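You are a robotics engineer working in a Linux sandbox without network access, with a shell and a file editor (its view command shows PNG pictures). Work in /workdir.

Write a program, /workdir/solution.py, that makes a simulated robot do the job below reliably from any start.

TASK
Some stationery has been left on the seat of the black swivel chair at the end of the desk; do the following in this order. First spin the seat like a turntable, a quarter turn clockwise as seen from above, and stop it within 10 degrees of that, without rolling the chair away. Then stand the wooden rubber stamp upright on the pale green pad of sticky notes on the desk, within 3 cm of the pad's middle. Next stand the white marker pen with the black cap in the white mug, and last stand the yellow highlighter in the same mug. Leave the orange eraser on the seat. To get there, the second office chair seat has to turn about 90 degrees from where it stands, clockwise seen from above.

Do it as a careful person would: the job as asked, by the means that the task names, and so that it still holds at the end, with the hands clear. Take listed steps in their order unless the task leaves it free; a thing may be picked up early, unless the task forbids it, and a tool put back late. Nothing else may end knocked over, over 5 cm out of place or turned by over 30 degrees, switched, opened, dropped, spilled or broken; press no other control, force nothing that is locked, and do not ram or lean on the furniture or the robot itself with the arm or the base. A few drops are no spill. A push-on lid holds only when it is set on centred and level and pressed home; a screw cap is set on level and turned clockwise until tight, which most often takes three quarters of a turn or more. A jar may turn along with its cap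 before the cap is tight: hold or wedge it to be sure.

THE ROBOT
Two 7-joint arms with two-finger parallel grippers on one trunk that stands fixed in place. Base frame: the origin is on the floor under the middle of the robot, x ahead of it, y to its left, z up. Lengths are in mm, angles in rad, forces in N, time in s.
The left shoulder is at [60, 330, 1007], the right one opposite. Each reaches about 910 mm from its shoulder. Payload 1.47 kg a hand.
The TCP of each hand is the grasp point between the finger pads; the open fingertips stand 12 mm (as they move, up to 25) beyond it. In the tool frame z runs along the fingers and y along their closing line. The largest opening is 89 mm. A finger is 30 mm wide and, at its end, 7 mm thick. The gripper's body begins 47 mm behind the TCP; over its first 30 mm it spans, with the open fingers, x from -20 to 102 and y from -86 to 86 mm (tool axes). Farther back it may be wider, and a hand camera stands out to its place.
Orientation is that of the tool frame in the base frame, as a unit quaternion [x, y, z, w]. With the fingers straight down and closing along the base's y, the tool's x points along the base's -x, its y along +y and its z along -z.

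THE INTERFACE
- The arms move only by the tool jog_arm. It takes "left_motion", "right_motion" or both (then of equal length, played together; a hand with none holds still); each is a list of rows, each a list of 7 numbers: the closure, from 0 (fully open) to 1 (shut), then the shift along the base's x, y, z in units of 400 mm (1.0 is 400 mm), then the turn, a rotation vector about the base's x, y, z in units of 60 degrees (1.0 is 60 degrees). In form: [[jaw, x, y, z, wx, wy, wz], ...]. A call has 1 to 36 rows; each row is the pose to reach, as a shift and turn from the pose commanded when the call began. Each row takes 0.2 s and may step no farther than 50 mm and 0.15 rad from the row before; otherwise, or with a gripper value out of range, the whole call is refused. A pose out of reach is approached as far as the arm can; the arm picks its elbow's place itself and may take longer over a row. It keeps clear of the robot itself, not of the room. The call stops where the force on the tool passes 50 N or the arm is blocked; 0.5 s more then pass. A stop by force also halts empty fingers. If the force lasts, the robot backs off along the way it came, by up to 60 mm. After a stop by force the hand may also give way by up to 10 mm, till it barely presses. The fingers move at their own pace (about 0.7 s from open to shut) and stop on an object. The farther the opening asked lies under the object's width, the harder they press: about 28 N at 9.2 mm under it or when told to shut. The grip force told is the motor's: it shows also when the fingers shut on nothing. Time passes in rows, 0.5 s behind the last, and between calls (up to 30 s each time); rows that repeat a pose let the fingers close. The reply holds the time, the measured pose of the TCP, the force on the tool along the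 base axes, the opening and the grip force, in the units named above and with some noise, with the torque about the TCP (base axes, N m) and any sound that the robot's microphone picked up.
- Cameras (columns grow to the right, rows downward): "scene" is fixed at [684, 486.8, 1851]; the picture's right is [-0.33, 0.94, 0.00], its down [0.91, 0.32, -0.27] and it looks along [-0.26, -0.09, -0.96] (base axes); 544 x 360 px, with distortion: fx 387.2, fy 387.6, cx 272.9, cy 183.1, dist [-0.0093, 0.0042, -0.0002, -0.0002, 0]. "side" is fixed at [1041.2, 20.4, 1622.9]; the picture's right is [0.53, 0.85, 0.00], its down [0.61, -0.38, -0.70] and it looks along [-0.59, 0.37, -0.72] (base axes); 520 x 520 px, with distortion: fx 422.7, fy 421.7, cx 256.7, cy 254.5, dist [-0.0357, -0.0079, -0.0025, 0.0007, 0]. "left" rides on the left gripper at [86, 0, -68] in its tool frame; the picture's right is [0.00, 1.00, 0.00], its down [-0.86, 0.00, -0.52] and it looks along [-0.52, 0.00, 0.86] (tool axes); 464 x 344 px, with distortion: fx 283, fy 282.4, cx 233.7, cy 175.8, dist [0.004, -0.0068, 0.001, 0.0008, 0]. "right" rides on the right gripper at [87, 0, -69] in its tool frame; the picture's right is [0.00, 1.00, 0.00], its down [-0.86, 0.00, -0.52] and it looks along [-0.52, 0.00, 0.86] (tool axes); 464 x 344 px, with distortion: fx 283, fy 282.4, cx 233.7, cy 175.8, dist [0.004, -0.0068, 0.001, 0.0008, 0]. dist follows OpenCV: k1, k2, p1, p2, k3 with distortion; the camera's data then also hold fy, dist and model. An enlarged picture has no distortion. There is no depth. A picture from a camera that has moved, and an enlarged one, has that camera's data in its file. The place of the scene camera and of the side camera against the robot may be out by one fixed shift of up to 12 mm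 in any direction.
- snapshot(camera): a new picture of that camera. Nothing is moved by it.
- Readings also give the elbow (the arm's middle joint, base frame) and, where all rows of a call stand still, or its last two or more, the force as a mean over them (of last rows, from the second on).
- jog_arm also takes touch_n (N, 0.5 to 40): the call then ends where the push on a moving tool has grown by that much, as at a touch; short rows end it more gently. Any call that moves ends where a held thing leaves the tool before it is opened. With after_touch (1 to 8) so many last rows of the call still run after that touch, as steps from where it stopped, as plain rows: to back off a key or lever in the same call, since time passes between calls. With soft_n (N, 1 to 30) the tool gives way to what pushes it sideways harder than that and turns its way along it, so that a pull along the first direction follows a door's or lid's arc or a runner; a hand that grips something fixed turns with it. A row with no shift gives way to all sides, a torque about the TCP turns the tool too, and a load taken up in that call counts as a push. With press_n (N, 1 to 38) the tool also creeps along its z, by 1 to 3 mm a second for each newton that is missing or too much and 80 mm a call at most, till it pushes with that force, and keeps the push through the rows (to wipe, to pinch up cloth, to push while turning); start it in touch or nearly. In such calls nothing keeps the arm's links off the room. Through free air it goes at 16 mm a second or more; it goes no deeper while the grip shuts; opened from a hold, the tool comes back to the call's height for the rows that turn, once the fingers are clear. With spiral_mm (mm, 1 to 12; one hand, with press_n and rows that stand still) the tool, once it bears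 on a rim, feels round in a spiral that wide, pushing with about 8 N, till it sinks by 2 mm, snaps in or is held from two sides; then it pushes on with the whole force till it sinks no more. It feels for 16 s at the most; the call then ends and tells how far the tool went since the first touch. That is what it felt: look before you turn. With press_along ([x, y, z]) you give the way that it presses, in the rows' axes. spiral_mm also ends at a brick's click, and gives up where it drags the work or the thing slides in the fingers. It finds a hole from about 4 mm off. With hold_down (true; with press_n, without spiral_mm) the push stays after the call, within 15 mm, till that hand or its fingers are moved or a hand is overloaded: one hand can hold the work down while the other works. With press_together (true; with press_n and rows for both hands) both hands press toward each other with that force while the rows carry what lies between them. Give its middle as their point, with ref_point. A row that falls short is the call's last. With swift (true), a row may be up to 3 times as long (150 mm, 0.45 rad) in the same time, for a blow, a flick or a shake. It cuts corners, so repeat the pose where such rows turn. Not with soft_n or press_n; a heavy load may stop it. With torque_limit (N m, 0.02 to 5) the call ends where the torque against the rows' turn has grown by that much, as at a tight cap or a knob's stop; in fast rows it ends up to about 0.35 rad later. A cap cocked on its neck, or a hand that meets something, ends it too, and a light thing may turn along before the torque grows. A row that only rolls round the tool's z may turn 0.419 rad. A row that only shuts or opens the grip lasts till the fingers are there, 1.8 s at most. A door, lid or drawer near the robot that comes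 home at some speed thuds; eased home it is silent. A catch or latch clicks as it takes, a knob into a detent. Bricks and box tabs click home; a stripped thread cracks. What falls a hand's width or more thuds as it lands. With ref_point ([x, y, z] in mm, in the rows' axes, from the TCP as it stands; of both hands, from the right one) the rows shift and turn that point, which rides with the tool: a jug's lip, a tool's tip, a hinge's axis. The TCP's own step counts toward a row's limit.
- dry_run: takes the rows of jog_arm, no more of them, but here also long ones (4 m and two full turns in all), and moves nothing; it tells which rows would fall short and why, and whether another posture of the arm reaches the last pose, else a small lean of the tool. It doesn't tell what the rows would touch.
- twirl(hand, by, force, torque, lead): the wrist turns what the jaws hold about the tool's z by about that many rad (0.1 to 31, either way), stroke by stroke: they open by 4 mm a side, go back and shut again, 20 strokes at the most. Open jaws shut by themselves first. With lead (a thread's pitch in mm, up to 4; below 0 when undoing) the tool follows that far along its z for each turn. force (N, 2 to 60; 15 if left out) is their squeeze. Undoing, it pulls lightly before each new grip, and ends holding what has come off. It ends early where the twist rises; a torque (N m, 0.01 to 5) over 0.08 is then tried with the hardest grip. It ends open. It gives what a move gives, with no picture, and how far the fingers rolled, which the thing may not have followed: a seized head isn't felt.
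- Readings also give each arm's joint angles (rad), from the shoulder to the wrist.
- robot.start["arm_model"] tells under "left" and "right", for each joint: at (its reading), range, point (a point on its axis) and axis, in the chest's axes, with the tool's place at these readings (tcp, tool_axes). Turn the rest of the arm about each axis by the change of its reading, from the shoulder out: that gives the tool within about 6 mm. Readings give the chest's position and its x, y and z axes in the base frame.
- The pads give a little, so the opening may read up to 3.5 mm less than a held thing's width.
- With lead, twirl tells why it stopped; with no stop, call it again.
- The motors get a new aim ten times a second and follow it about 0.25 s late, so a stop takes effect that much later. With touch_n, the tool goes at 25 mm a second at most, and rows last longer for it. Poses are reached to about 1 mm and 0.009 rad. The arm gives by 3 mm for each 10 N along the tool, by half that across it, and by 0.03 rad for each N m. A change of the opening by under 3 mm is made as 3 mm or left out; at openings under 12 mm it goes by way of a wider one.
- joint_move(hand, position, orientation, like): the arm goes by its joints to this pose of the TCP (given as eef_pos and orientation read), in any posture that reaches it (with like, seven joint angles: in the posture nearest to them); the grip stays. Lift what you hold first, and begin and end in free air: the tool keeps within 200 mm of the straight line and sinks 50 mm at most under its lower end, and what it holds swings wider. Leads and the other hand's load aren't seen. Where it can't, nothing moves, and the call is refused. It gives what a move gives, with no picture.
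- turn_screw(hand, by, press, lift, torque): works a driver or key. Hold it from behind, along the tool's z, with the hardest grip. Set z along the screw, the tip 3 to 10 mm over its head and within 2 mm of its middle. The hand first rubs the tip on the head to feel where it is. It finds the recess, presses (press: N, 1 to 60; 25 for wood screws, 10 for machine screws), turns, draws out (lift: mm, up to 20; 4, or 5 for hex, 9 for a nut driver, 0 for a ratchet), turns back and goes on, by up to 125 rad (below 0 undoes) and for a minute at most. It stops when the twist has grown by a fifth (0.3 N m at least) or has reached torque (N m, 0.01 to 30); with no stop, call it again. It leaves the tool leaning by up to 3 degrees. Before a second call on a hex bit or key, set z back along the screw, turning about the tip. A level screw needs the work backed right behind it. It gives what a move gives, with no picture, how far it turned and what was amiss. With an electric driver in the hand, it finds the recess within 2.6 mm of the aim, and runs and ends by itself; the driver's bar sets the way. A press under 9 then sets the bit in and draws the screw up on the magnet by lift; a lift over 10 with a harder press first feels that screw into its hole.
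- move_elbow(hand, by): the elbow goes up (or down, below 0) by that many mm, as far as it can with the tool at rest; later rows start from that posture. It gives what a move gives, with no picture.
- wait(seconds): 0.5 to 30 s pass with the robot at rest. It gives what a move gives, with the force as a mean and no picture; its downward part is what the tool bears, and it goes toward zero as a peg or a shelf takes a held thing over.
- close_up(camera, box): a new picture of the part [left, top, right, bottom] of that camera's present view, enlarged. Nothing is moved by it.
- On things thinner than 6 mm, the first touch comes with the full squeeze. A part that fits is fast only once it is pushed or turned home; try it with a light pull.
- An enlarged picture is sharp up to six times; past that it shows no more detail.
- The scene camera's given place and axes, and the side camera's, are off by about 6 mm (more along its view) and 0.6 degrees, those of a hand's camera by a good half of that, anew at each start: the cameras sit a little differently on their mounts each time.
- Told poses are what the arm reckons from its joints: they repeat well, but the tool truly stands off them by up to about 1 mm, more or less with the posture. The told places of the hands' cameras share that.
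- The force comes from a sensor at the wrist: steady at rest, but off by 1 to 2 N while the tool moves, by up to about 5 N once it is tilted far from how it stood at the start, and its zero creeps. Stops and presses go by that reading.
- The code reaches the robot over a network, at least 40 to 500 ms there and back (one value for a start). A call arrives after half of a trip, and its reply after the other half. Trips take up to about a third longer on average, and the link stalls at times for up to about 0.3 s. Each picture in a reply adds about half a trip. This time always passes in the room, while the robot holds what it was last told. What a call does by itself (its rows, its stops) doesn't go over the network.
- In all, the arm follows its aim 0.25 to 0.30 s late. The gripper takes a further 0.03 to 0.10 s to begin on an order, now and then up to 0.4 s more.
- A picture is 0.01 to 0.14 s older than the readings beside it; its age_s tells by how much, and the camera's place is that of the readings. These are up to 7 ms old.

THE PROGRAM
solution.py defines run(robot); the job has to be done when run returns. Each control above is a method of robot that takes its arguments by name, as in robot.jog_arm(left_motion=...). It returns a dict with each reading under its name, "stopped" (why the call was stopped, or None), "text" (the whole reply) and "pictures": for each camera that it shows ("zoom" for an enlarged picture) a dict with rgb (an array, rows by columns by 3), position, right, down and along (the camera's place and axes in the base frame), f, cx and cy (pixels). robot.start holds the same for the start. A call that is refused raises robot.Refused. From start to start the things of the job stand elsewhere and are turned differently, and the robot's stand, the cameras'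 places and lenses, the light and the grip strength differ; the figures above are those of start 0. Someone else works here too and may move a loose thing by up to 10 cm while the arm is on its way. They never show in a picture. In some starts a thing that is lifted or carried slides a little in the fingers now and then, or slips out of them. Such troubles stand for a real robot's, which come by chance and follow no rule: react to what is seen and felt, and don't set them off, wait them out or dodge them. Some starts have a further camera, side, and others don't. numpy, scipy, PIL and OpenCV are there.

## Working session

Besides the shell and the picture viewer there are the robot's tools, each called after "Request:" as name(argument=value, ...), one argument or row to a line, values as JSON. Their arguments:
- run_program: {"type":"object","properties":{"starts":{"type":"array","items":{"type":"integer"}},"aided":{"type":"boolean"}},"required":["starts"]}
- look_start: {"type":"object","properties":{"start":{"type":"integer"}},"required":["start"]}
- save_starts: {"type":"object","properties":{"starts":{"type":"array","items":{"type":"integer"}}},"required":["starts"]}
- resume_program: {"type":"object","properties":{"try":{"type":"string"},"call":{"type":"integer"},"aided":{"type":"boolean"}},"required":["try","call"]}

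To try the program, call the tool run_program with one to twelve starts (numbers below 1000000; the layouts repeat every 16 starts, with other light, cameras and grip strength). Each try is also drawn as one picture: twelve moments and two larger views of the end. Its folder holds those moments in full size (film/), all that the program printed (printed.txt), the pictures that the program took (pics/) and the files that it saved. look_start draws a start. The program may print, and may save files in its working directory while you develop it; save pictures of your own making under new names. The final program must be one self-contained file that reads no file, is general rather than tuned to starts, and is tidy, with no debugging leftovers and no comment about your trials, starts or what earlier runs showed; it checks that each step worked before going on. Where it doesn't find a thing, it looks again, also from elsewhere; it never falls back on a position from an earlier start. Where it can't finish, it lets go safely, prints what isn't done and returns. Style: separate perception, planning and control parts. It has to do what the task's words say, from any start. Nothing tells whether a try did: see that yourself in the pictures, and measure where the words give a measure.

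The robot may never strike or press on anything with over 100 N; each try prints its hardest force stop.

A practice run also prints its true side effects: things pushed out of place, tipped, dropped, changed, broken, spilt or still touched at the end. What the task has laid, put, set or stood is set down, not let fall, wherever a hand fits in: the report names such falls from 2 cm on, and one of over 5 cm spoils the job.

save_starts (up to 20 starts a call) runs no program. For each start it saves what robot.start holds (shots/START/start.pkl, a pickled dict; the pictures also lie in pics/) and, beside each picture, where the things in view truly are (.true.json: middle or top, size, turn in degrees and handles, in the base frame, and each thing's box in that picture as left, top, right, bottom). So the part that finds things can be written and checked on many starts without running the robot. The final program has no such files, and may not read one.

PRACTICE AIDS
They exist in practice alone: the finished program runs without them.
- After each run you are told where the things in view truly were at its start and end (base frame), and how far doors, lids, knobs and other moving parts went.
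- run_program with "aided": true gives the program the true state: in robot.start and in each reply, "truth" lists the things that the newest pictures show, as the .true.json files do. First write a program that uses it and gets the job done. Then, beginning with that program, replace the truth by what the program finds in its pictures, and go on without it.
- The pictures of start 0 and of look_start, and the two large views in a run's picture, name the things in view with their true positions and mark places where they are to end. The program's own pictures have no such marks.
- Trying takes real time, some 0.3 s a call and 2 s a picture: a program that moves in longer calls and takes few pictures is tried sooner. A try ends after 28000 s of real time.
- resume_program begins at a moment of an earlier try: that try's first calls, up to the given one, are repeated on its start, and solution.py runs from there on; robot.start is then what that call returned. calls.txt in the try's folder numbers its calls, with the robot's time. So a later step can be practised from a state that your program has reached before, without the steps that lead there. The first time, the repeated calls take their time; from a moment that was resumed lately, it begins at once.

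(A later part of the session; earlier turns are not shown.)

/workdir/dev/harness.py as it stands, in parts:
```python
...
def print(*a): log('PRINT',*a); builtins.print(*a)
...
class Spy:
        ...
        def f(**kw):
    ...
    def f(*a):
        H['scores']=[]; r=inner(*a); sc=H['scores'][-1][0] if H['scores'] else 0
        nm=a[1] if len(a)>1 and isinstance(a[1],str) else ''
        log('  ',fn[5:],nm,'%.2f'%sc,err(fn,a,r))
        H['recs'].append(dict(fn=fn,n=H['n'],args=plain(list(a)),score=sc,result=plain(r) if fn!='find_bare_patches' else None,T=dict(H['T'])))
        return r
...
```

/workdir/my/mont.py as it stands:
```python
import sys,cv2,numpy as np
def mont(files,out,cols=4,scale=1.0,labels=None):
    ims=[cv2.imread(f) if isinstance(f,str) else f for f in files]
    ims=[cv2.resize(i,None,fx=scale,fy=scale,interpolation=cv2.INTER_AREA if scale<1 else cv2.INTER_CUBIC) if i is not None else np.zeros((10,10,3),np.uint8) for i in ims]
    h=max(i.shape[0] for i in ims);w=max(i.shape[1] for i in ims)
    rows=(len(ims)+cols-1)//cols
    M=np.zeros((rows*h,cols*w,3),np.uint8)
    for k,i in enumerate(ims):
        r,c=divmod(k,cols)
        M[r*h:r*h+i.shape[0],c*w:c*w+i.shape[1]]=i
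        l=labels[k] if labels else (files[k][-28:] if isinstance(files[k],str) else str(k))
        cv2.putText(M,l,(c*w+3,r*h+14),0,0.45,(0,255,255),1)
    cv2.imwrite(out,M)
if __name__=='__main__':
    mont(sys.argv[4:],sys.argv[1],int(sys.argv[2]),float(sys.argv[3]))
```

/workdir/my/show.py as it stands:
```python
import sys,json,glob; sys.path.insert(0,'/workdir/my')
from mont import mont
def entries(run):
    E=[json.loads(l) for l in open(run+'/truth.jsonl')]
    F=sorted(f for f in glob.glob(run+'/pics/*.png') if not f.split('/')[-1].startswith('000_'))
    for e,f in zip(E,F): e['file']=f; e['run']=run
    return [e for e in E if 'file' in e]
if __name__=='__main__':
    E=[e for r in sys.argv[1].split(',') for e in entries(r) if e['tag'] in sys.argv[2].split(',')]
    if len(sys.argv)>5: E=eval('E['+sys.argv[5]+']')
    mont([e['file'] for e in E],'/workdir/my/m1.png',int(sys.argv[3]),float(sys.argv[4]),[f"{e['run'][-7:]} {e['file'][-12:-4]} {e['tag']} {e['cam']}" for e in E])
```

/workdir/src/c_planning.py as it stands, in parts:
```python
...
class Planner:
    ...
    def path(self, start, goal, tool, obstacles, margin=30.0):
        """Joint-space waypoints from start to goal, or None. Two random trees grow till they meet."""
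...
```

```bash
cd /workdir; cat src/d_control.py; cat dev/harness.py; cat dev/mk.sh
```

```text
# ======================================================================================
# Control
# ======================================================================================

class Arm:
    """One arm: its latest readings and its ways of moving. A move that goes wrong raises Trouble."""
    ROW_TIME = 0.2

    def __init__(self, rig, side):
        self.rig, self.side = rig, side
        self.kin = Kinematics(rig.robot.start, side)
        self.closure = 0.0
        self.load = None  # the Thing in the fingers, with its pose in the tool frame
        self.parked = False
        self.read(rig.robot.start)

    def read(self, reply):
        def value(name):
            return reply[f"{self.side}_{name}"]

        self.pose = Pose(np.array(value("eef_pos"), float), Rotation.from_quat(value("orientation")).as_matrix())
        self.q = np.array(value("joint angles"), float)
        self.force = np.array(value("force"), float)
        self.opening = float(value("opening"))

    def tool(self):
        return tool_balls(self.opening, self.load)

    def as_obstacle(self, shift=np.zeros(3)):
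        centres, radii = self.kin.balls(self.q, self.tool())
        balls = np.column_stack([centres[0] + shift, radii + 20])
        return Obstacles(balls=[balls[radii > least] for least in (0, 30, 55)])

    def is_near(self, way):
        return (self.pose.distance_to(way.hover) < 45 and self.pose.angle_to(way.hover) < 22 * DEG
                and joint_distance(self.q, way.q) < 600)

    def _move(self, name, **arguments):
        """One call. True if it ended at a touch that was asked for."""
        stopped = self.rig.call(name, **arguments)["stopped"]
        if self.load and self.opening < 6:
            lost, self.load = self.load, None
            raise Trouble(f"the {lost.name} slipped out of the fingers")
        if stopped and "touch_n" not in arguments:
            raise Trouble(f"the {self.side} arm was stopped: {stopped}")
        return bool(stopped)

    def play(self, poses, **options):
        """Run through the poses, one a row."""
        for first in range(0, len(poses), 36):
            rows = [[self.closure, *((pose.p - self.pose.p) / 400).tolist(),
                     *(Rotation.from_matrix(pose.R @ self.pose.R.T).as_rotvec() / (60 * DEG)).tolist()]
                    for pose in poses[first:first + 36]]
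            if self._move("jog_arm", **{f"{self.side}_motion": rows}, **options):
                return True
        if self.pose.distance_to(poses[-1]) > 10:
            raise Trouble(f"the {self.side} arm fell short")
        return False

    def glide(self, goal, speed=90.0, **options):
        """Straight to the goal."""
        rows = int(np.ceil(max(self.pose.distance_to(goal) / (speed * self.ROW_TIME), self.pose.angle_to(goal) / 0.08, 1)))
        return self.play([self.pose.toward(goal, k / rows) for k in range(1, rows + 1)], **options)

    def feel(self, goal, force):
        """Slowly toward the goal. True if something was touched on the way."""
        return self.glide(goal, speed=15.0, touch_n=force)

    def set_jaws(self, opening):
        closure = 1 - opening / FULL_OPENING
        if closure != self.closure:
            self.closure = closure
            self.play([self.pose])

    def let_go(self, opening):
        self.load = None
        self.set_jaws(opening)

    def travel(self, waypoints):
        """Along a joint-space path, in steps short enough to keep to it. False if the robot won't follow it."""
        self.parked = False
        for waypoint in waypoints:
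            origin = self.q
            steps = int(np.ceil(np.max(np.abs(waypoint - origin) / [0.6, 0.6, 0.7, 0.8, 1.0, 1.0, 1.6])))
            for k in range(1, steps + 1):
                q = origin + (waypoint - origin) * k / steps
                pose = self.kin.pose(q)
                try:
                    self._move("joint_move", hand=self.side, position=pose.p.tolist(), like=q.tolist(),
                               orientation=Rotation.from_matrix(pose.R).as_quat().tolist())
                except self.rig.robot.Refused:
                    return False
                if joint_distance(self.q, q) > 300:
                    return False
        return True


class Rig:
    """The robot: both arms and the cameras."""

    def __init__(self, robot):
        self.robot = robot
        self.arms = [Arm(self, "left"), Arm(self, "right")]
        self.first_views = {arm: View(robot.start["pictures"][arm.side]) for arm in self.arms}
        self.first_poses = {arm: arm.pose for arm in self.arms}

    def call(self, name, **arguments):
        reply = getattr(self.robot, name)(**arguments)
        for arm in self.arms:
            arm.read(reply)
        return reply

    def other(self, arm):
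        return self.arms[1 - self.arms.index(arm)]

    def nearest(self, place):
        return min(self.arms, key=lambda arm: np.linalg.norm(place - arm.kin.shoulder))

    def snapshot(self, arm):
        return View(self.robot.snapshot(camera=arm.side)["pictures"][arm.side])

    def close_up(self, arm, centre, reach):
        """An enlarged picture of what lies within reach of the centre, or the whole one if that is out of view."""
        first = self.first_views[arm]
        centre = (self.first_poses[arm] @ arm.pose.inverse()).apply(centre)
        if not first.shows(centre):
            return self.snapshot(arm)
        half = np.clip(reach / first.pixel_size(centre), first.size / 12, first.size / 2)
        middle = np.clip(first.project(centre), half, first.size - half)
        corners = np.concatenate([np.ceil(middle - half), np.floor(middle + half)]).astype(int)
        return View(self.robot.close_up(camera=arm.side, box=corners.tolist())["pictures"]["zoom"])


class Pilot:
    """Takes the arms through the room on clear paths. An idle arm is parked before the other one travels."""

    def __init__(self, rig, room):
        self.rig, self.room = rig, room
        trunk = trunk_obstacles([arm.kin.shoulder for arm in rig.arms])
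        self.planners = {arm: Planner(arm.kin, trunk) for arm in rig.arms}

    def obstacles(self, arm):
        return room_obstacles(self.room) + self.rig.other(arm).as_obstacle()

    def _reach(self, arm, ways):
        planner, obstacles = self.planners[arm], self.obstacles(arm)
        ways = [way for way in ways[:60] if planner.clearance(way.q, arm.tool(), obstacles)[0] > 0]
        for way in sorted(ways, key=lambda way: way.cost + joint_distance(arm.q, way.q) / 3000)[:6]:
            path = planner.path(arm.q, way.q, arm.tool(), obstacles)
            if path and arm.travel(path):
                return way
        raise Trouble(f"the {arm.side} arm found no clear way")

    def park(self, arm):
        if not arm.parked and not arm.load:
            self._reach(arm, plan_parking(self.planners[arm], arm.tool(), self.obstacles(arm)))
            arm.parked = True

    def go(self, arm, ways):
        """To the hover pose of the cheapest way that can be reached; gives that way."""
        if not ways:
            raise Trouble(f"the {arm.side} arm has no room for it")
        self.park(self.rig.other(arm))
        return self._reach(arm, ways)

    def outlooks(self, arm, target, distance, sides, bearing=None):
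        """Take the hand's camera to one side of the target after another, and yield at each.

        The sides are (swing from the bearing, downward slope) in degrees.
        """
        other = self.rig.other(arm)
        bearing = azimuth(target - arm.kin.shoulder) if bearing is None else bearing
        for swing, slope in sides:
            obstacles = room_obstacles(self.room)
            if other.load:
                obstacles += other.as_obstacle() + other.as_obstacle(-120 * UP)
            try:
                arm.set_jaws(FULL_OPENING)
                self.go(arm, plan_views(self.planners[arm], target, bearing + swing * DEG, slope * DEG, distance,
                                        arm.tool(), obstacles))
            except Trouble:
                continue
            yield


# ---- development harness ----
import json, pickle, time, traceback, builtins
np.set_printoptions(precision=1, suppress=True, linewidth=220)
LOG=open('log.txt','w'); H={'T':{}, 'n':0, 'scores':[], 'recs':[], 't':0}
def log(*a): LOG.write('%3d %4.0fs '%(H['n'],H['t'])+' '.join(str(x) for x in a)+'\n'); LOG.flush()
def print(*a): log('PRINT',*a); builtins.print(*a)
CH='second office chair seat'
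class Spy:
    def __init__(s,robot):
        s._r=robot; s.start=robot.start; s.Refused=robot.Refused; H['T']={t['name']:t for t in robot.start.get('truth',[])}
    def __getattr__(s,name):
        def f(**kw):
            try: r=getattr(s._r,name)(**kw)
            except s.Refused as e: log('REFUSED',name,kw.get('hand'),np.array(kw.get('position',0)),e); raise
            H['n']+=1; H['t']=r.get('time',H['t'])
            if r['stopped'] and 'as much as was asked' not in r['stopped']: log('STOP',name,r['stopped'])
            for k in r:
                if 'sound' in k or 'hear' in k: log('SOUND',k,r[k])
            if name=='joint_move':
                d=joint_distance(np.array(r[kw['hand']+'_joint angles']),np.array(kw['like']))
                if d>120: log('OFFPATH',kw['hand'],round(d))
            if r['pictures']:
                for t in r.get('truth',[]): H['T'][t['name']]=t
                for p in r['pictures'].values(): p['n']=H['n']
            return r
        return f
_init=View.__init__
def __init(self,p): _init(self,p); self.pic=p
View.__init__=__init
_surest=surest
def surest(fits,least):
    H['scores'].append(max(fits,key=lambda p:p[0])); return _surest(fits,least)
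def true_place(name):
    T=H['T']
    if name==STAMP: return at_height(T['sticky notes']['centre'],PAD_TOP)
    return at_height(np.array(T['mug']['centre'])-19*heading(T['mug']['yaw']*DEG),MUG_FLOOR)
def true_chair(): C=H['T'][CH]; return chair_pose(*C['pivot'][:2],(C['now']-90)*DEG)
def err(fn,a,r):
    T=H['T']
    try:
        if r is None:
            return 'None'+(' truth %s'%T[a[1]]['centre'] if fn in('find_resting','find_in_mug') and a[1] in T else '')
        if fn=='find_chair': c=true_chair(); return '%s %.1fdeg'%((r.p-c.p)[:2],wrap(yaw_of(r)-yaw_of(c))/DEG)
        if fn=='find_desk': return '%s %.1fdeg'%((r.p-true_chair().p-[-266,-383,0])[:2],yaw_of(r)/DEG)
        if fn=='find_bin': return (r-true_chair().p-[275,-654,0])[:2]
        if fn=='find_place': return (r-true_place(a[1]))[:2]
        if fn=='find_bare_patches': return len(r)
        if fn=='find_held':
            w=Thing(r.name,a[2]@r.pose); g=Thing(r.name,a[2]@a[1].pose); t=T[r.name]; el=lambda th:(np.arccos(th.axis[2]) if r.name==STAMP else np.arcsin(abs(th.axis[2])))/DEG
            return 'est %s guess %s tilt est %.0f guess %.0f true %s'%(w.middle-t['centre'],g.middle-t['centre'],el(w),el(g),t['tilt'])
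        return '%s tilt %.0f true %s'%(r.middle-T[r.name]['centre'],np.arcsin(min(1,abs(r.axis[2])))/DEG,T[r.name]['tilt'])
    except KeyError: return 'found'
def plain(x):
    if isinstance(x,View): return ('View',{k:v for k,v in x.pic.items()})
    if isinstance(x,Pose): return ('Pose',x.p,x.R)
    if isinstance(x,Thing): return ('Thing',x.name,plain(x.pose),x.support)
    if isinstance(x,Area): return ('Area',plain(x.pose),x.reach)
    if isinstance(x,list): return [plain(y) for y in x]
    return x
def wrap_finder(fn):
    inner=globals()[fn]
    def f(*a):
        H['scores']=[]; r=inner(*a); sc=H['scores'][-1][0] if H['scores'] else 0
        nm=a[1] if len(a)>1 and isinstance(a[1],str) else ''
        log('  ',fn[5:],nm,'%.2f'%sc,err(fn,a,r))
        H['recs'].append(dict(fn=fn,n=H['n'],args=plain(list(a)),score=sc,result=plain(r) if fn!='find_bare_patches' else None,T=dict(H['T'])))
        return r
    globals()[fn]=f
for fn in [k for k in list(globals()) if k.startswith('find_')]: wrap_finder(fn)
def wrap_method(cls,m,after=None):
    inner=getattr(cls,m)
    def f(self,*a,**k):
        if not after: log(m,*[x.side if isinstance(x,Arm) else x for x in a if isinstance(x,(str,Arm,int,float))])
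        r=inner(self,*a,**k)
        if after: after(self,r,*a)
        return r
    setattr(cls,m,f)
for m in ('swivel','deliver','take','stand','release','lay_down','clear_hands'): wrap_method(Job,m)
wrap_method(Job,'line_up',lambda s,w,arm,*a: log('  way',w.choice,'cost %.1f'%w.cost))
wrap_method(Arm,'feel',lambda s,r,goal,force: log('  feel',r,s.pose.p-goal.p,s.force))
wrap_method(Arm,'set_jaws',lambda s,r,o: o==0 and log('  grip',s.opening,s.force))
wrap_method(Planner,'path',lambda s,r,*a: r is None and log('NOPATH'))
wrap_method(Pilot,'_reach',lambda s,w,arm,ways: log('  at',arm.side,w.hover.p.round(),'cost %.1f'%w.cost))
_run=run
def run(robot):
    t0=time.process_time()
    try: _run(Spy(robot))
    except Exception: print(traceback.format_exc()[-900:])
    log('cpu',round(time.process_time()-t0))
    pickle.dump(H['recs'],open('recs.pkl','wb'))
cd /workdir; cat src/[a-e]_*.py > dev/lib.py
case "$1" in dev) cat src/[a-e]_*.py dev/harness.py $2 > solution.py;; final) cat src/[a-e]_*.py > solution.py;; esac
```

```bash
cd /workdir; cat src/e_job.py
```

```text
# ======================================================================================
# The job
# ======================================================================================

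FROM_ALL_ROUND = ((0, 72), (70, 58), (-70, 58), (0, 45), (150, 70), (-150, 70))
FROM_THE_SIDE = ((0, 35), (40, 48), (-40, 48), (0, 62))


def merged(known, seen):
    """Two sightings of a place: their mean, unless it has been moved."""
    return (known + seen) / 2 if np.linalg.norm(seen - known) < 18 else seen


class Scout:
    """Looks about with the hands' cameras and keeps the room's record."""

    def __init__(self, pilot):
        self.pilot, self.rig, self.room = pilot, pilot.rig, pilot.room

    def views(self, arm, target, distance):
        for _ in self.pilot.outlooks(arm, target, distance, FROM_ALL_ROUND):
            yield self.rig.snapshot(arm)

    def learn_room(self):
        """Find the desk with what stands on it, and the chair."""
        room, (left, right) = self.room, self.rig.arms
        first = list(self.rig.first_views.values())
        chair, desk = find_chair(first), find_desk(first[1:])
        for view in self.views(right, desk_area(desk or DESK_RANGE.pose).pose.p, 600):
            desk = find_desk([view]) or desk
            if desk:
                room.bin = find_bin([view], desk) if room.bin is None else room.bin
                room.pad = find_place([view], STAMP, desk_area(desk)) if room.pad is None else room.pad
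                room.mug = find_place([view], MARKER, desk_area(desk)) if room.mug is None else room.mug
                if room.pad is not None and room.mug is not None:
                    break
        else:
            raise Trouble("the desk with the pad and the mug was not found")
        for view in self.views(left, at_height((chair or CHAIR_RANGE.pose).p, SEAT_TOP + 80), 780):
            first.append(view)
            chair = find_chair(first)
            if chair and find_chair([view], chair):
                room.chair, room.desk = chair, desk
                return
        raise Trouble("the chair was not found")

    def seat_views(self):
        """Views of the seat, each of which has shown where the chair stands."""
        middle = seat_area(self.room.chair).pose.p
        for view in self.views(self.rig.nearest(middle), middle, 590):
            known = self.room.chair
            seen = find_chair([view], known) or find_chair([view])
            if seen:
                same = known.distance_to(seen) < 20 and known.angle_to(seen) < 3 * DEG
                self.room.chair = known.toward(seen, 0.25) if same else seen
                yield view

    def seat_yaw(self):
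        for _ in self.seat_views():
            return yaw_of(self.room.chair)
        raise Trouble("the chair was lost from sight")

    def take_stock(self, view, area, name):
        """Record the thing, and those on the seat beside it, as seen on the area. True if it was seen."""
        things, support = self.room.things, area.pose.p[2]
        things.pop(name, None)
        for each in LENGTH:
            if each == name or support == SEAT_TOP and (each not in things or things[each].support == SEAT_TOP):
                seen = find_resting([view], each, area)
                if seen:
                    things[each] = seen
        return name in things

    def locate(self, name, last_place):
        """Find a loose thing, beginning where it last was."""
        def on_seat():
            return any(self.take_stock(view, seat_area(self.room.chair), name) for view in self.seat_views())

        def on_desk(area, distance):
            views = self.views(self.rig.nearest(area.pose.p), area.pose.p, distance)
            return any(self.take_stock(view, area, name) for view in views)

        desk = desk_area(self.room.desk)
        if desk.holds(last_place, slack=40) and on_desk(around(at_height(last_place, DESK_TOP), 130), 420):
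            return
        if not on_seat() and not on_desk(desk, 560):
            raise Trouble(f"the {name} was not found")

    def look_closer(self, arm, name):
        """From where the hand hovers, see the thing anew."""
        thing = self.room.things[name]
        if not self.take_stock(self.rig.snapshot(arm), around(at_height(thing.middle, thing.support), 110), name):
            raise Trouble(f"the {name} is no longer where it was")

    def still_there(self, arm, name):
        thing = self.room.things[name]
        seen = find_resting([self.rig.snapshot(arm)], name, around(at_height(thing.middle, thing.support), 40))
        if seen is None:
            return False
        off = (seen.middle - thing.middle) @ arm.pose.R
        return abs(off[1]) < 8 and np.linalg.norm(off) < 30 and abs(seen.axis @ thing.axis) > np.cos(10 * DEG)

    def watch(self, carrier, known):
        """From the side, measure the load in the fingers and the place where it is to go, known so far as given."""
        watcher, name = self.rig.other(carrier), carrier.load.name
        target = known + (50 if name == STAMP else 130) * UP
        across = carrier.pose.R[:, 1] * np.sign(carrier.pose.R[:, 1] @ (target - watcher.kin.shoulder))
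        posts = self.pilot.outlooks(watcher, target, 420, FROM_THE_SIDE, azimuth(across))
        for _ in itertools.chain([] if watcher.parked else [None], posts):
            expected = self.room.place_of(name)
            place = find_place([self.rig.close_up(watcher, expected + 30 * UP, 190)], name, around(expected, 130), expected)
            views = [self.rig.close_up(watcher, carrier.pose.apply(carrier.load.middle), 110), self.rig.snapshot(carrier)]
            load = find_held(views, carrier.load, carrier.pose)
            if load and place is not None:
                carrier.load = load
                return self.room.shift_place(name, merged(known, place))
        raise Trouble(f"the {name} or its place could not be seen")

    def in_place(self, arm, name):
        """Whether the stamp is seen standing on the pad's middle, or the pen in the mug."""
        room = self.room
        room.things.pop(name, None)
        for _ in self.pilot.outlooks(arm, room.place_of(name) + 50 * UP, 380, FROM_ALL_ROUND[:4]):
            known = room.place_of(name)
            view = self.rig.close_up(arm, known + 40 * UP, 170)
            place = find_place([view], name, around(known, 130), known)
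            if place is None:
                continue
            room.shift_place(name, merged(known, place))
            seen = find_resting([view], name, around(place, 45)) if name == STAMP else find_in_mug([view], name, place)
            if seen:
                room.things[name] = replace(seen, pose=seen.pose.shifted(room.place_of(name) - place))
                return name != STAMP or seen.upright and np.linalg.norm(seen.pose.p - place) < 22
        return False

    def bare_patches(self, arm):
        area = desk_area(self.room.desk)
        for view in self.views(arm, area.pose.p, 560):
            patches = find_bare_patches(view, area)
            if patches:
                return patches
        raise Trouble("no bare patch was seen on the desk")


class Job:
    """The steps of the task, each tried until it is seen to be done."""
    ORDER = (STAMP, MARKER, HIGHLIGHTER)
    ATTEMPTS = 8

    def __init__(self, robot):
        self.room, self.rig = Room(), Rig(robot)
        self.pilot = Pilot(self.rig, self.room)
        self.scout = Scout(self.pilot)
        self.undone = ["seat", *self.ORDER]
        self.failures = []  # tool poses at which a grasp or a setting down went wrong

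    def carry_out(self):
        self.scout.learn_room()
        wanted_yaw = yaw_of(self.room.chair) - np.pi / 2
        self.spin_seat(wanted_yaw, 4 * DEG)
        for name in self.ORDER:
            self.deliver(name, self.room.chair.p)
        for name in self.ORDER[:-1]:
            if not self.scout.in_place(self.rig.nearest(self.room.place_of(name)), name):
                self.undone.append(name)
                self.deliver(name, self.room.place_of(name))
        if abs(wrap(wanted_yaw - self.scout.seat_yaw())) > 8 * DEG:
            self.undone.append("seat")
            self.spin_seat(wanted_yaw, 4 * DEG)

    def attempts(self, what):
        yield from range(self.ATTEMPTS)
        raise Trouble(f"{what} failed {self.ATTEMPTS} times")

    def spin_seat(self, wanted_yaw, tolerance):
        for _ in self.attempts("turning the seat"):
            try:
                self.swivel(wrap(wanted_yaw - yaw_of(self.room.chair)))
            except Trouble as trouble:
                print("Trying again:", trouble)
            if abs(wrap(wanted_yaw - self.scout.seat_yaw())) <= tolerance:
                return self.undone.remove("seat")

    def swivel(self, angle):
        """Lead the seat round by an armrest, by as much of the angle as one grip allows."""
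        room, arm = self.room, self.rig.nearest(self.room.chair.p)
        arm.set_jaws(FULL_OPENING)
        ways = plan_turns(self.pilot.planners[arm], room.chair, angle, desk_obstacles(room.desk) + mug_obstacles(room.mug))
        way = self.pilot.go(arm, shunning(ways, self.failures))
        hover, at_rest = room.chair.inverse() @ way.hover, arm.force
        try:
            arm.glide(way.short_of_goal(50))
            if arm.feel(way.goal, 6):
                self.failures.append(way.goal)
                raise Trouble("a finger came down on the armrest")
            arm.set_jaws(0)
            if abs(arm.opening - (ARMREST_OUT - ARMREST_IN)) > 12:
                raise Trouble("the fingers missed the armrest")
            stretches = int(abs(way.choice) / (12 * DEG)) + 1
            for step in [0.0] + [way.choice / stretches] * stretches:
                outward = unit(at_height(arm.pose.p - room.chair.p, 0))
                relief = np.clip(0.12 * (arm.force - at_rest) @ outward, -3, 3) * outward  # so the chair isn't dragged
                arm.play([arm.pose.turned(UP, share * step, room.chair.p).shifted(share * relief)
                          for share in np.linspace(0, 1, 8 if step else 2)[1:]])
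                room.chair = room.chair.turned(UP, step, room.chair.p).shifted(relief)
        finally:
            arm.set_jaws(FULL_OPENING)
            arm.glide(room.chair @ hover)

    def deliver(self, name, last_place):
        arms = {planner: arm for arm, planner in self.pilot.planners.items()}
        for _ in self.attempts(f"moving the {name}"):
            self.scout.locate(name, last_place)
            move = plan_move(arms, self.room, name, self.failures)
            if move is None:
                raise Trouble(f"no hand can get at the {name}")
            planner, slant, direct = move
            arm, last_place = arms[planner], self.room.things[name].middle
            try:
                self.take(arm, name, slant)
                if direct:
                    self.stand(arm)
                    last_place = self.room.place_of(name)
                    if self.scout.in_place(arm, name):
                        return self.undone.remove(name)
            except Trouble as trouble:
                print("Trying again:", trouble)
                last_place = arm.pose.p
            if arm.load:
                self.lay_down(arm)
                last_place = arm.pose.p

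    def line_up(self, arm, name, slant):
        """Hover over the thing until a look at it calls for no more than a small correction; gives the way in."""
        for looks in self.attempts(f"lining up over the {name}"):
            ways = shunning(plan_grasps(self.pilot.planners[arm], self.room, name, slant), self.failures)
            near = [way for way in ways if looks and arm.is_near(way) and way.cost < ways[0].cost + 1.5]
            if near:
                return near[0]
            self.pilot.go(arm, ways)
            self.scout.look_closer(arm, name)

    def take(self, arm, name, slant):
        arm.set_jaws(GRASP_OPENING[name])
        way = self.line_up(arm, name, slant)
        arm.glide(way.hover)
        try:
            arm.glide(way.short_of_goal(45 if name == STAMP else 32))
            if not self.scout.still_there(arm, name):
                raise Trouble(f"the {name} has been moved")
            if arm.feel(way.goal, 4) and arm.pose.distance_to(way.goal) > 5:
                self.failures.append(way.goal)
                raise Trouble(f"a finger touched something beside the {name}")
            arm.set_jaws(0)
            if abs(arm.opening - 2 * RADIUS[name]) > 6:
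                self.failures.append(way.goal)
                arm.set_jaws(GRASP_OPENING[name])
                raise Trouble(f"the fingers missed the {name}")
            arm.load = way.choice.load(self.room.things.pop(name))
        finally:
            arm.glide(way.hover)

    def stand(self, arm):
        """Bring the load over its place, correct the aim by eye, and set it down by touch."""
        name, planner = arm.load.name, self.pilot.planners[arm]
        known, gate_height = self.room.place_of(name), 25 if name == STAMP else MUG_RIM - MUG_FLOOR + 20
        way = self.pilot.go(arm, shunning(plan_standing(planner, self.room, arm.load), self.failures))
        for attempt in self.attempts(f"setting the {name} down"):
            self.scout.watch(arm, known)
            ways, last = shunning(plan_standing(planner, self.room, arm.load), self.failures), way
            kept = [way for way in ways if way.choice == last.choice and way.cost < ways[0].cost + 1.5]
            way = min(kept, key=lambda way: joint_distance(way.q, last.q)) if kept else None
            if not way or way.goal.distance_to(last.goal) > 20 or way.goal.angle_to(last.goal) > 12 * DEG:
                arm.glide(last.hover)
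                near = [each for each in kept + ways if arm.is_near(each) and each.cost < ways[0].cost + 1.5]
                way = near[0] if near else self.pilot.go(arm, ways)
                arm.glide(way.hover)
                continue
            gate = way.short_of_goal(gate_height)
            settled = arm.pose.distance_to(gate) < 4 + 2 * attempt and arm.pose.angle_to(gate) < (4 + attempt) * DEG
            arm.glide(gate, 60)
            if settled:
                if arm.feel(way.short_of_goal(-20), 3) and arm.pose.p[2] < way.goal.p[2] + 14:
                    return self.release(arm)
                self.failures.append(way.goal)
                arm.glide(way.hover, 60)

    def release(self, arm):
        arm.let_go(RELEASE_OPENING[arm.load.name])
        arm.glide(arm.pose.shifted(50 * unit(UP - arm.pose.R[:, 2])), 50)
        arm.glide(arm.pose.shifted(70 * UP))

    def lay_down(self, arm):
        """Leave the load on a bare patch of the desk, for either hand to take it anew."""
        patches = self.scout.bare_patches(self.rig.other(arm))
        shoulders = [each.kin.shoulder for each in self.rig.arms]
        way = self.pilot.go(arm, plan_laying(self.pilot.planners[arm], self.room, arm.load, patches, shoulders))
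        arm.glide(way.short_of_goal(35))
        arm.feel(way.short_of_goal(-15), 3)
        self.release(arm)

    def clear_hands(self):
        """Set down whatever is still held, and park both arms."""
        for arm in sorted(self.rig.arms, key=lambda arm: arm.load is None):
            try:
                if arm.load:
                    self.put_away(arm)
                self.pilot.park(arm)
            except Trouble as trouble:
                print("While clearing the hands:", trouble)

    def put_away(self, arm):
        try:
            self.lay_down(arm)
        except Trouble:
            if arm.load and arm.feel(Pose(at_height(arm.pose.p, SEAT_TOP), arm.pose.R), 3):
                self.release(arm)


def run(robot):
    job = Job(robot)
    try:
        job.carry_out()
    except (Trouble, robot.Refused) as trouble:
        print(f"Stopped, as {trouble}. Not done: {', '.join(job.undone) or 'the last check'}.")
    else:
        print("Done: the seat is turned, the stamp stands on the pad and both pens stand in the mug.")
    job.clear_hands()
```

```bash
cd /workdir; ls runs; cat runs/011_start0/log.txt | cut -c1-220; ls runs/011_start0; cat dev/data.py
```

```text
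002_start0
003_start0
004_start0
005_start0
005_start2
005_start4
006_start0
006_start4
007_start1
007_start13
007_start14
007_start2
007_start3
007_start5
007_start6
007_start7
008_start104
008_start105
008_start106
008_start107
008_start108
008_start111
008_start116
008_start118
008_start119
008_start121
008_start123
008_start126
009_start0
011_start0
011_start13
  0    0s    chair  0.40 [1.3 5.5] -0.2deg
  0    0s    desk  0.69 [-2.2  5.4] 0.1deg
  1    5s   at left [ 330.  560. 1247.] cost 0.0
  4   13s OFFPATH right 1384
  7   18s   at right [ 291. -239. 1211.] cost 5.0
  8   18s    desk  0.68 [8.2 4.9] -1.7deg
  8   18s    bin  0.31 [ 7.7 -2.5]
  8   18s    place rubber stamp 0.80 [ 1.7 -3.3]
  8   18s    place marker pen 0.68 [ 3.6 -3.9]
 10   22s   at right [ 330. -560. 1247.] cost 0.1
 13   32s OFFPATH left 1344
 16   37s   at left [ 261.  387. 1179.] cost 5.0
 17   37s    chair  0.45 [0.8 2.5] -0.1deg
 17   37s    chair  0.60 [ 0.8 -1.9] 0.8deg
 17   37s swivel -1.5707963267948966
 20   47s   at left [220. 531. 764.] cost 0.8
 22   52s   feel False [ 0.2  0.1 -0.1] [-0.2 -0.2 -0.1]
 23   54s   grip 59.5 [-4.4  1.2  2.1]
 38   81s   at left [404. 378. 944.] cost 0.8
 39   81s    chair  0.50 [-1.1  0.3] -0.2deg
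 39   81s deliver rubber stamp
 40   83s   at left [403. 378. 944.] cost 0.8
 41   83s    chair  0.50 [-0.6  0.3] -0.2deg
 41   83s    resting rubber stamp 0.70 [-3.6  1.6  0. ] tilt 90 true 0
 41   83s    resting marker pen 0.86 [-4.5 -1.4  0. ] tilt 0 true 0
 41   83s    resting highlighter 0.78 [-1.  -1.   0.5] tilt 0 true 0
 41   83s    resting eraser 0.62 found
 41   83s take left rubber stamp 20
 44   91s   at left [502. 306. 651.] cost 0.0
 45   91s    resting rubber stamp 0.63 [-3.  -1.5  0. ] tilt 90 true 0
 45   91s    resting marker pen 0.46 None truth [462.0, 593.0, 475.0]
 45   91s    resting highlighter 0.10 None truth [310.0, 572.0, 474.0]
 45   91s    resting eraser 0.13 None truth [560.0, 451.0, 472.0]
 45   91s   way Grasp(by_foot=False, slant=20, closing=2.443460952792061, roll=0.0) cost 0.0
 48   95s    resting rubber stamp 0.58 [-5.1 -1.5  0. ] tilt 90 true 0
 49   99s   feel False [-0.1 -0.2  0.5] [ 0.   0.2 -0.5]
 50  101s   grip 31.2 [-0.3 -0.1 -0.2]
 51  103s stand left
 54  109s   at left [463.  26. 947.] cost 0.0
 56  112s   at right [ 405. -257.  954.] cost 1.8
 57  112s    place rubber stamp 0.92 [-6.7 -2.9]
 59  112s    held  0.28 est [-1.7 -2.2 -6.2] guess [ 0.2 -0.8  0.5] tilt est 2 guess 0 true 0
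 61  116s    place rubber stamp 0.94 [-6.5 -3.3]
 63  116s    held  0.32 est [-2.5 -1.7 -7.3] guess [-1.7 -2.8 -6.5] tilt est 2 guess 0 true 2
 65  121s   feel True [ 0.6 -0.1 15.1] [-0.8 -0.4 -0.1]
 65  121s release left
 71  130s   at right [ 330. -560. 1247.] cost 0.0
 73  132s   at left [ 360.  101. 1062.] cost 0.3
 74  132s    place rubber stamp 0.89 [-2.1 -1.2]
 74  132s    resting rubber stamp 0.48 [-0.6 -2.2  0. ] tilt 90 true 0
 74  132s deliver marker pen
 76  137s   at left [403. 378. 944.] cost 0.8
 77  137s    chair  0.50 [-0.8  0.7] -0.2deg
 77  137s    resting marker pen 0.64 [-2.4  3.8 -0. ] tilt 0 true 0
 77  137s take left marker pen 80
 80  144s   at left [497. 546. 614.] cost 0.5
 81  144s    resting marker pen 0.66 [-6.4 -2.7 -0. ] tilt 0 true 0
 81  144s   way Grasp(by_foot=True, slant=80, closing=0.0, roll=0.0) cost 0.5
 84  148s    resting marker pen 0.63 [ 29.2 -35.5  -0. ] tilt 0 true 0
 85  150s PRINT Trying again: the marker pen has been moved
 88  155s   at left [403. 378. 944.] cost 0.8
 89  155s    chair  0.50 [-1.3  2.8] -0.6deg
 89  155s    resting marker pen 0.66 [-2.1  2.  -0. ] tilt 0 true 0
 89  155s take left marker pen 80
 92  162s   at left [498. 544. 614.] cost 0.5
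 93  162s    resting marker pen 0.65 [-6.3 -2.5 -0. ] tilt 0 true 0
 93  162s   way Grasp(by_foot=True, slant=80, closing=0.0, roll=0.0) cost 0.5
 96  166s    resting marker pen 0.63 [ 28.9 -35.7  -0. ] tilt 0 true 0
 97  168s PRINT Trying again: the marker pen has been moved
100  173s   at left [402. 378. 944.] cost 0.8
101  173s    chair  0.50 [-0.1  4.5] -0.7deg
101  173s    resting marker pen 0.66 [-2.1  2.6 -0. ] tilt 0 true 0
101  173s take left marker pen 80
104  180s   at left [498. 545. 614.] cost 0.5
105  180s    resting marker pen 0.66 [-6.4 -2.8 -0. ] tilt 0 true 0
105  180s   way Grasp(by_foot=True, slant=80, closing=0.0, roll=0.0) cost 0.5
108  184s    resting marker pen 0.63 [ 29.5 -35.6  -0. ] tilt 0 true 0
109  186s PRINT Trying again: the marker pen has been moved
112  191s   at left [403. 379. 944.] cost 0.8
113  191s    chair  0.51 [-0.1  4.3] -0.7deg
113  191s    resting marker pen 0.66 [-1.4  2.4 -0. ] tilt 0 true 0
113  191s take left marker pen 80
116  198s   at left [499. 545. 614.] cost 0.5
117  198s    resting marker pen 0.66 [-6.5 -2.7 -0. ] tilt 0 true 0
117  198s   way Grasp(by_foot=True, slant=80, closing=0.0, roll=0.0) cost 0.5
120  202s    resting marker pen 0.63 [ 29.6 -35.8  -0. ] tilt 0 true 0
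121  204s PRINT Trying again: the marker pen has been moved
124  209s   at left [403. 380. 944.] cost 0.8
125  209s    chair  0.51 [-1.4  0.7] -0.5deg
125  209s    resting marker pen 0.64 [-2.5  2.1 -0. ] tilt 0 true 0
125  209s take left marker pen 80
128  216s   at left [498. 545. 614.] cost 0.5
129  216s    resting marker pen 0.66 [-6.2 -2.7 -0. ] tilt 0 true 0
129  216s   way Grasp(by_foot=True, slant=80, closing=0.0, roll=0.0) cost 0.5
132  220s    resting marker pen 0.63 [ 29.  -35.9  -0. ] tilt 0 true 0
133  222s PRINT Trying again: the marker pen has been moved
136  227s   at left [402. 379. 944.] cost 0.8
137  227s    chair  0.52 [-0.3  4.4] -0.6deg
137  227s    resting marker pen 0.67 [-1.8  2.5 -0. ] tilt 0 true 0
137  227s take left marker pen 80
140  234s   at left [498. 545. 614.] cost 0.5
141  234s    resting marker pen 0.66 [-6.3 -2.7 -0. ] tilt 0 true 0
141  234s   way Grasp(by_foot=True, slant=80, closing=0.0, roll=0.0) cost 0.5
144  238s    resting marker pen 0.63 [ 29.5 -35.8  -0. ] tilt 0 true 0
145  240s PRINT Trying again: the marker pen has been moved
148  244s   at left [402. 380. 944.] cost 0.8
149  244s    chair  0.52 [-0.6  0.3] -0.3deg
149  244s    resting marker pen 0.65 [-2.1  2.7 -0. ] tilt 0 true 0
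149  244s take left marker pen 80
152  252s   at left [498. 545. 614.] cost 0.5
153  252s    resting marker pen 0.65 [-6.1 -2.8 -0. ] tilt 0 true 0
153  252s   way Grasp(by_foot=True, slant=80, closing=0.0, roll=0.0) cost 0.5
156  255s    resting marker pen 0.63 [ 29.3 -35.8  -0. ] tilt 0 true 0
157  257s PRINT Trying again: the marker pen has been moved
160  262s   at left [402. 379. 944.] cost 0.8
161  262s    chair  0.51 [-1.   0.9] -0.4deg
161  262s    resting marker pen 0.64 [-2.5  2.7 -0. ] tilt 0 true 0
161  262s take left marker pen 80
164  270s   at left [498. 545. 614.] cost 0.5
165  270s    resting marker pen 0.65 [-6.2 -2.4 -0. ] tilt 0 true 0
165  270s   way Grasp(by_foot=True, slant=80, closing=0.0, roll=0.0) cost 0.5
168  273s    resting marker pen 0.63 [ 29.3 -35.7  -0. ] tilt 0 true 0
169  275s PRINT Trying again: the marker pen has been moved
169  275s PRINT Stopped, as moving the marker pen failed 8 times. Not done: marker pen, highlighter.
169  275s clear_hands
171  279s   at left [ 330.  560. 1247.] cost 0.0
171  279s cpu 40
calls.txt
film
film.png
log.txt
pics
printed.txt
recs.pkl
solution.py
import sys,json,glob,pickle,cv2,numpy as np
sys.path.insert(0,'/workdir/my')
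from show import entries
from mont import mont
np.set_printoptions(precision=2,suppress=True,linewidth=200)
def picture(f):
    p=json.load(open(f[:-4]+'.json')); p['rgb']=cv2.imread(f)[...,::-1].copy(); return p
def records(pattern='/workdir/runs/00[678]_*',tags=None):
    out=[]
    for r in sorted(glob.glob(pattern)):
        T={}
        for e in entries(r):
            for t in e['truth']: T[t['name']]=t
            e['T']=dict(T); e['seen']={t['name'] for t in e['truth']}; e['zoom']='zoom' in e['file']
            e['id']=r.split('start')[-1]+':'+e['file'].split('/')[-1][:-4]
            if tags is None or e['tag'] in tags: out.append(e)
    return out
def starts():
    out=[]
    for d in sorted(glob.glob('/workdir/shots/*'),key=lambda d:int(d.split('/')[-1])):
        T={}
        for f in glob.glob(d+'/pics/*.true.json'):
            for t in json.load(open(f))['things']: T[t['name']]=t
        out.append((int(d.split('/')[-1]),pickle.load(open(d+'/start.pkl','rb')),T))
    return out
def draw(view,pic,outline,pose,colour=(0,255,0),im=None,gamma=.7,scale=1):
    if im is None:
        rgb=np.asarray(pic['rgb'])
        if pic.get('dist') is not None:
            K=np.array([[view.focal[0],0,view.centre[0]],[0,view.focal[1],view.centre[1]],[0,0,1]]); rgb=cv2.undistort(rgb,K,np.array(pic['dist'],float))
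        im=np.ascontiguousarray((255*(rgb[...,::-1]/255)**gamma).astype(np.uint8)); im=cv2.resize(im,None,fx=scale,fy=scale,interpolation=cv2.INTER_CUBIC)
    if outline is None: return im
    P=np.array(outline.pieces); eye=pose.inverse().apply(view.place); rays=P[:,:3]-eye
    n=np.cross(P[:,3:6],rays); n/=np.linalg.norm(n,axis=1,keepdims=True)+1e-9; n*=np.sign((n*P[:,6:9]).sum(1))[:,None]
    ok=((rays*P[:,9:12]).sum(1)<0)^((rays*P[:,12:15]).sum(1)<0)
    for u in (view.project(pose.apply(P[:,:3]+n*P[:,15:16]))[ok]+.5)*scale-.5:
        if np.abs(u).max()<5000: cv2.circle(im,tuple((u*8).round().astype(int).tolist()),10,colour,-1,cv2.LINE_AA,3)
    return im
```

```bash
cd /workdir; cat runs/011_start13/log.txt | cut -c1-260; tail -30 runs/011_start13/calls.txt | cut -c1-250
```

```text
  0    0s    chair  0.55 [-3.6 -3.9] 0.3deg
  0    0s    desk  0.60 [-9.3 -5. ] -0.1deg
  2    6s   at left [ 330.  560. 1247.] cost 0.1
  4   13s OFFPATH right 1421
  7   18s   at right [ 371. -360. 1211.] cost 5.0
  8   18s    desk  0.70 [-6.6 -6.1] 0.9deg
  8   18s    bin  0.19 [ 2.8 -0.6]
  8   18s    place rubber stamp 0.85 [0.5 1. ]
  8   18s    place marker pen 0.72 [-1.4  0.7]
 10   22s   at right [ 330. -560. 1247.] cost 0.1
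 12   29s OFFPATH left 1415
 15   34s   at left [ 350.  285. 1179.] cost 5.0
 16   34s    chair  0.50 [2.2 0.9] -0.1deg
 16   34s    chair  0.61 [7.4 3.7] -0.2deg
 16   34s swivel -1.5707963267948966
 19   44s   at left [321. 151. 766.] cost 0.5
 21   49s   feel False [ 0.  -0.3  0.2] [0.2 0.1 0.2]
 22   51s   grip 59.5 [-2.8 -2.4  1.4]
 35   77s   at left [483. 219. 944.] cost 0.8
 36   77s    chair  0.64 [ 2.6 -3.8] 0.5deg
 36   77s deliver rubber stamp
 37   78s   at left [483. 218. 944.] cost 0.8
 38   78s    chair  0.63 [ 1.5 -4.7] -0.0deg
 38   78s    resting rubber stamp 0.65 [-0.1 -5.4  0. ] tilt 90 true 0
 38   78s take right rubber stamp 20
 41   86s   at left [ 330.  560. 1247.] cost 0.0
 44   90s   at right [575.  87. 651.] cost 0.2
 45   90s    resting rubber stamp 0.70 [-2.3 -1.2  0. ] tilt 90 true 0
 45   90s   way Grasp(by_foot=False, slant=20, closing=4.537856055185257, roll=0.0) cost 0.2
 48   93s    resting rubber stamp 0.63 [-3.4 -1.2  0. ] tilt 90 true 0
 49   98s   feel False [-0.7 -1.3 -1.4] [ 0.7 -0.1  0.8]
 50   99s   grip 30.7 [0.7 0.3 0.7]
 51  101s stand right
 54  107s   at right [ 461. -326.  947.] cost 0.1
 56  113s   at left [581. -64. 954.] cost 1.8
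 57  113s    place rubber stamp 0.94 [-6.9  0.8]
 59  113s    held  0.35 est [-3.8 -1.1 -5.6] guess [-2.4 -0.8 -1.1] tilt est 2 guess 0 true 2
 61  117s    place rubber stamp 0.93 [-7.3  0.7]
 63  117s    held  0.38 est [-4.  -0.6 -4.3] guess [-2.8 -0.4 -5.3] tilt est 2 guess 0 true 2
 65  121s   feel True [ 0.4 -0.3 15.7] [1.  0.  0.9]
 65  121s release right
 71  130s   at left [ 330.  560. 1247.] cost 0.0
 73  135s   at right [ 417. -346. 1088.] cost 0.8
 74  135s    place rubber stamp 0.90 [ 1.7 -1.9]
 74  135s    resting rubber stamp 0.69 [ 1.6 -0.5  0. ] tilt 90 true 0
 74  135s deliver marker pen
 76  139s   at right [ 330. -560. 1247.] cost 0.0
 78  142s OFFPATH left 248
 78  142s   at left [497. 310. 944.] cost 0.8
 79  142s    chair  0.58 [-0.5 -2.6] 0.7deg
 79  142s    resting marker pen 0.72 [-0.6 -0.4  0. ] tilt 0 true 0
 79  142s take right marker pen 70
 81  148s OFFPATH left 141
 82  150s   at left [ 330.  560. 1247.] cost 0.0
 86  160s   at right [396. 279. 616.] cost 5.6
 87  160s    resting marker pen 0.74 [ 0.2 -2.5  0. ] tilt 0 true 0
 87  160s   way Grasp(by_foot=False, slant=70, closing=0.0, roll=-0.20943951023931956) cost 4.8
 90  163s    resting marker pen 0.67 [-0.5 -3.1  0. ] tilt 0 true 0
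 91  166s   feel False [-0.   0.2  0.6] [0.6 0.1 1.3]
 92  167s   grip 20.4 [ 0.6 -0.1  1.2]
 93  169s stand right
 94  171s REFUSED joint_move right [ 648.9 -422.9 1035.2] it found no way there; nothing moved
 97  178s   at right [ 649. -424. 1035.] cost 1.6
 99  181s   at left [ 620. -137. 1031.] cost 1.8
100  181s    place marker pen 0.68 [-4.4 -4.4]
102  181s    held  0.46 est [-2.2 -0.4  3. ] guess [-0.6  2.1  1.3] tilt est 82 guess 80 true 80
104  183s    place marker pen 0.65 [-5.4 -1.7]
106  183s    held  0.38 est [25.1  6.1 13.1] guess [-2.  -0.2  3.7] tilt est 72 guess 80 true 78
109  188s   at left [ 330.  560. 1247.] cost 0.0
110  190s REFUSED joint_move right [ 681.9 -518.7 1049.6] it found no way there; nothing moved
110  190s REFUSED joint_move right [ 681.8 -518.8 1049.9] it found no way there; nothing moved
110  190s REFUSED joint_move right [ 682.  -517.5 1044.4] it found no way there; nothing moved
110  190s REFUSED joint_move right [ 682.  -517.4 1044.1] it found no way there; nothing moved
110  190s REFUSED joint_move right [ 684.4 -506.3 1041.8] it found no way there; nothing moved
110  190s REFUSED joint_move right [ 684.4 -506.3 1041.8] it found no way there; nothing moved
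110  190s PRINT Trying again: the right arm found no clear way
110  190s lay_down right
112  196s   at left [ 464. -228. 1173.] cost 0.0
113  196s    bare_patches  0.00 333
114  199s OFFPATH left 195
115  201s   at left [ 330.  560. 1247.] cost 0.1
116  202s REFUSED joint_move right [ 481.4 -199.1  955.3] it found no way there; nothing moved
116  202s REFUSED joint_move right [ 491.1 -204.9  948.8] it found no way there; nothing moved
116  202s REFUSED joint_move right [ 493.6 -226.5  953.8] it found no way there; nothing moved
116  202s REFUSED joint_move right [ 480.2 -209.7  959.7] it found no way there; nothing moved
116  202s REFUSED joint_move right [ 599.7 -306.  1065.6] it found no way there; nothing moved
116  202s REFUSED joint_move right [ 489.7 -215.4  951.5] it found no way there; nothing moved
116  202s PRINT Stopped, as the right arm found no clear way. Not done: marker pen, highlighter.
116  202s clear_hands
116  202s lay_down right
119  209s   at left [ 400. -139. 1107.] cost 6.0
120  209s    bare_patches  0.00 320
123  215s   at left [ 330.  560. 1247.] cost 0.1
123  215s REFUSED joint_move right [ 482.9 -199.7  956.5] it found no way there; nothing moved
123  215s REFUSED joint_move right [ 492.7 -205.6  949.9] it found no way there; nothing moved
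123  215s REFUSED joint_move right [ 495.9 -227.4  955.4] it found no way there; nothing moved
123  215s REFUSED joint_move right [ 481.4 -210.5  960.7] it found no way there; nothing moved
123  215s REFUSED joint_move right [ 602.5 -305.1 1069.6] it found no way there; nothing moved
123  215s REFUSED joint_move right [ 491.  -216.3  952.4] it found no way there; nothing moved
125  228s   feel True [  0.1  -0.2 414.9] [1.8 0.2 2.7]
125  228s release right
131  238s   at right [ 330. -560. 1247.] cost 0.0
131  238s cpu 23
102 181.4 s snapshot
103 183.1 s jog_arm
104 183.2 s close_up
105 183.5 s close_up
106 183.7 s snapshot
107 185.2 s jog_arm
108 186.8 s joint_move
109 188.3 s joint_move
110 189.6 s joint_move
111 193.1 s joint_move
112 195.5 s joint_move
113 195.7 s snapshot
114 198.9 s joint_move
115 200.8 s joint_move
116 202.3 s joint_move
117 204.6 s joint_move
118 207.1 s joint_move
119 208.7 s joint_move
120 208.7 s snapshot
121 212.0 s joint_move
122 213.6 s joint_move
123 215.2 s joint_move
124 223.6 s jog_arm
125 228.1 s jog_arm
126 229.1 s jog_arm
127 230.9 s jog_arm
128 232.3 s jog_arm
129 234.1 s joint_move
130 235.8 s joint_move
131 237.6 s joint_move
```

```bash
cd /workdir; ls runs/011_start0/pics | head -50; cat my/mont.py; python3 - <<'E'
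import sys; sys.path.insert(0,'dev'); 
from data import *
import glob
fs=[f for f in sorted(glob.glob('runs/011_start0/pics/*.png')) if int(f.split('/')[-1][:3]) in (41,77,81,84)]
print(fs)
ims=[cv2.resize((255*(cv2.imread(f)/255)**.6).astype(np.uint8),None,fx=1.5,fy=1.5,interpolation=cv2.INTER_CUBIC) for f in fs]
cv2.imwrite('/tmp/a.png',np.vstack([np.hstack(ims[:2]),np.hstack(ims[2:4])]))
E
```

```text
000_left.json
000_left.png
000_right.json
000_right.png
000_scene.json
000_scene.png
000_side.json
000_side.png
011_right.json
011_right.png
023_left.json
023_left.png
051_left.json
051_left.png
053_left.json
053_left.png
058_left.json
058_left.png
062_left.json
062_left.png
074_zoom.json
074_zoom.png
075_zoom.json
075_zoom.png
076_left.json
076_left.png
078_zoom.json
078_zoom.png
079_zoom.json
079_zoom.png
080_left.json
080_left.png
093_zoom.json
093_zoom.png
097_left.json
097_left.png
102_left.json
102_left.png
105_left.json
105_left.png
111_left.json
111_left.png
116_left.json
116_left.png
119_left.json
119_left.png
125_left.json
125_left.png
130_left.json
130_left.png
import sys,cv2,numpy as np
def mont(files,out,cols=4,scale=1.0,labels=None):
    ims=[cv2.imread(f) if isinstance(f,str) else f for f in files]
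    ims=[cv2.resize(i,None,fx=scale,fy=scale,interpolation=cv2.INTER_AREA if scale<1 else cv2.INTER_CUBIC) if i is not None else np.zeros((10,10,3),np.uint8) for i in ims]
    h=max(i.shape[0] for i in ims);w=max(i.shape[1] for i in ims)
    rows=(len(ims)+cols-1)//cols
    M=np.zeros((rows*h,cols*w,3),np.uint8)
    for k,i in enumerate(ims):
        r,c=divmod(k,cols)
        M[r*h:r*h+i.shape[0],c*w:c*w+i.shape[1]]=i
        l=labels[k] if labels else (files[k][-28:] if isinstance(files[k],str) else str(k))
        cv2.putText(M,l,(c*w+3,r*h+14),0,0.45,(0,255,255),1)
    cv2.imwrite(out,M)
if __name__=='__main__':
    mont(sys.argv[4:],sys.argv[1],int(sys.argv[2]),float(sys.argv[3]))
[]Traceback (most recent call last):
  File "<stdin>", line 7, in <module>
    return _nx.concatenate(arrs, 1, dtype=dtype, casting=casting)
           ~~~~~~~~~~~~~~~^^^^^^^^^^^^^^^^^^^^^^^^^^^^^^^^^^^^^^^
ValueError: need at least one array to concatenate
```

View /tmp/a.png

```text
The path /tmp/a.png does not exist. Please provide a valid path.
```

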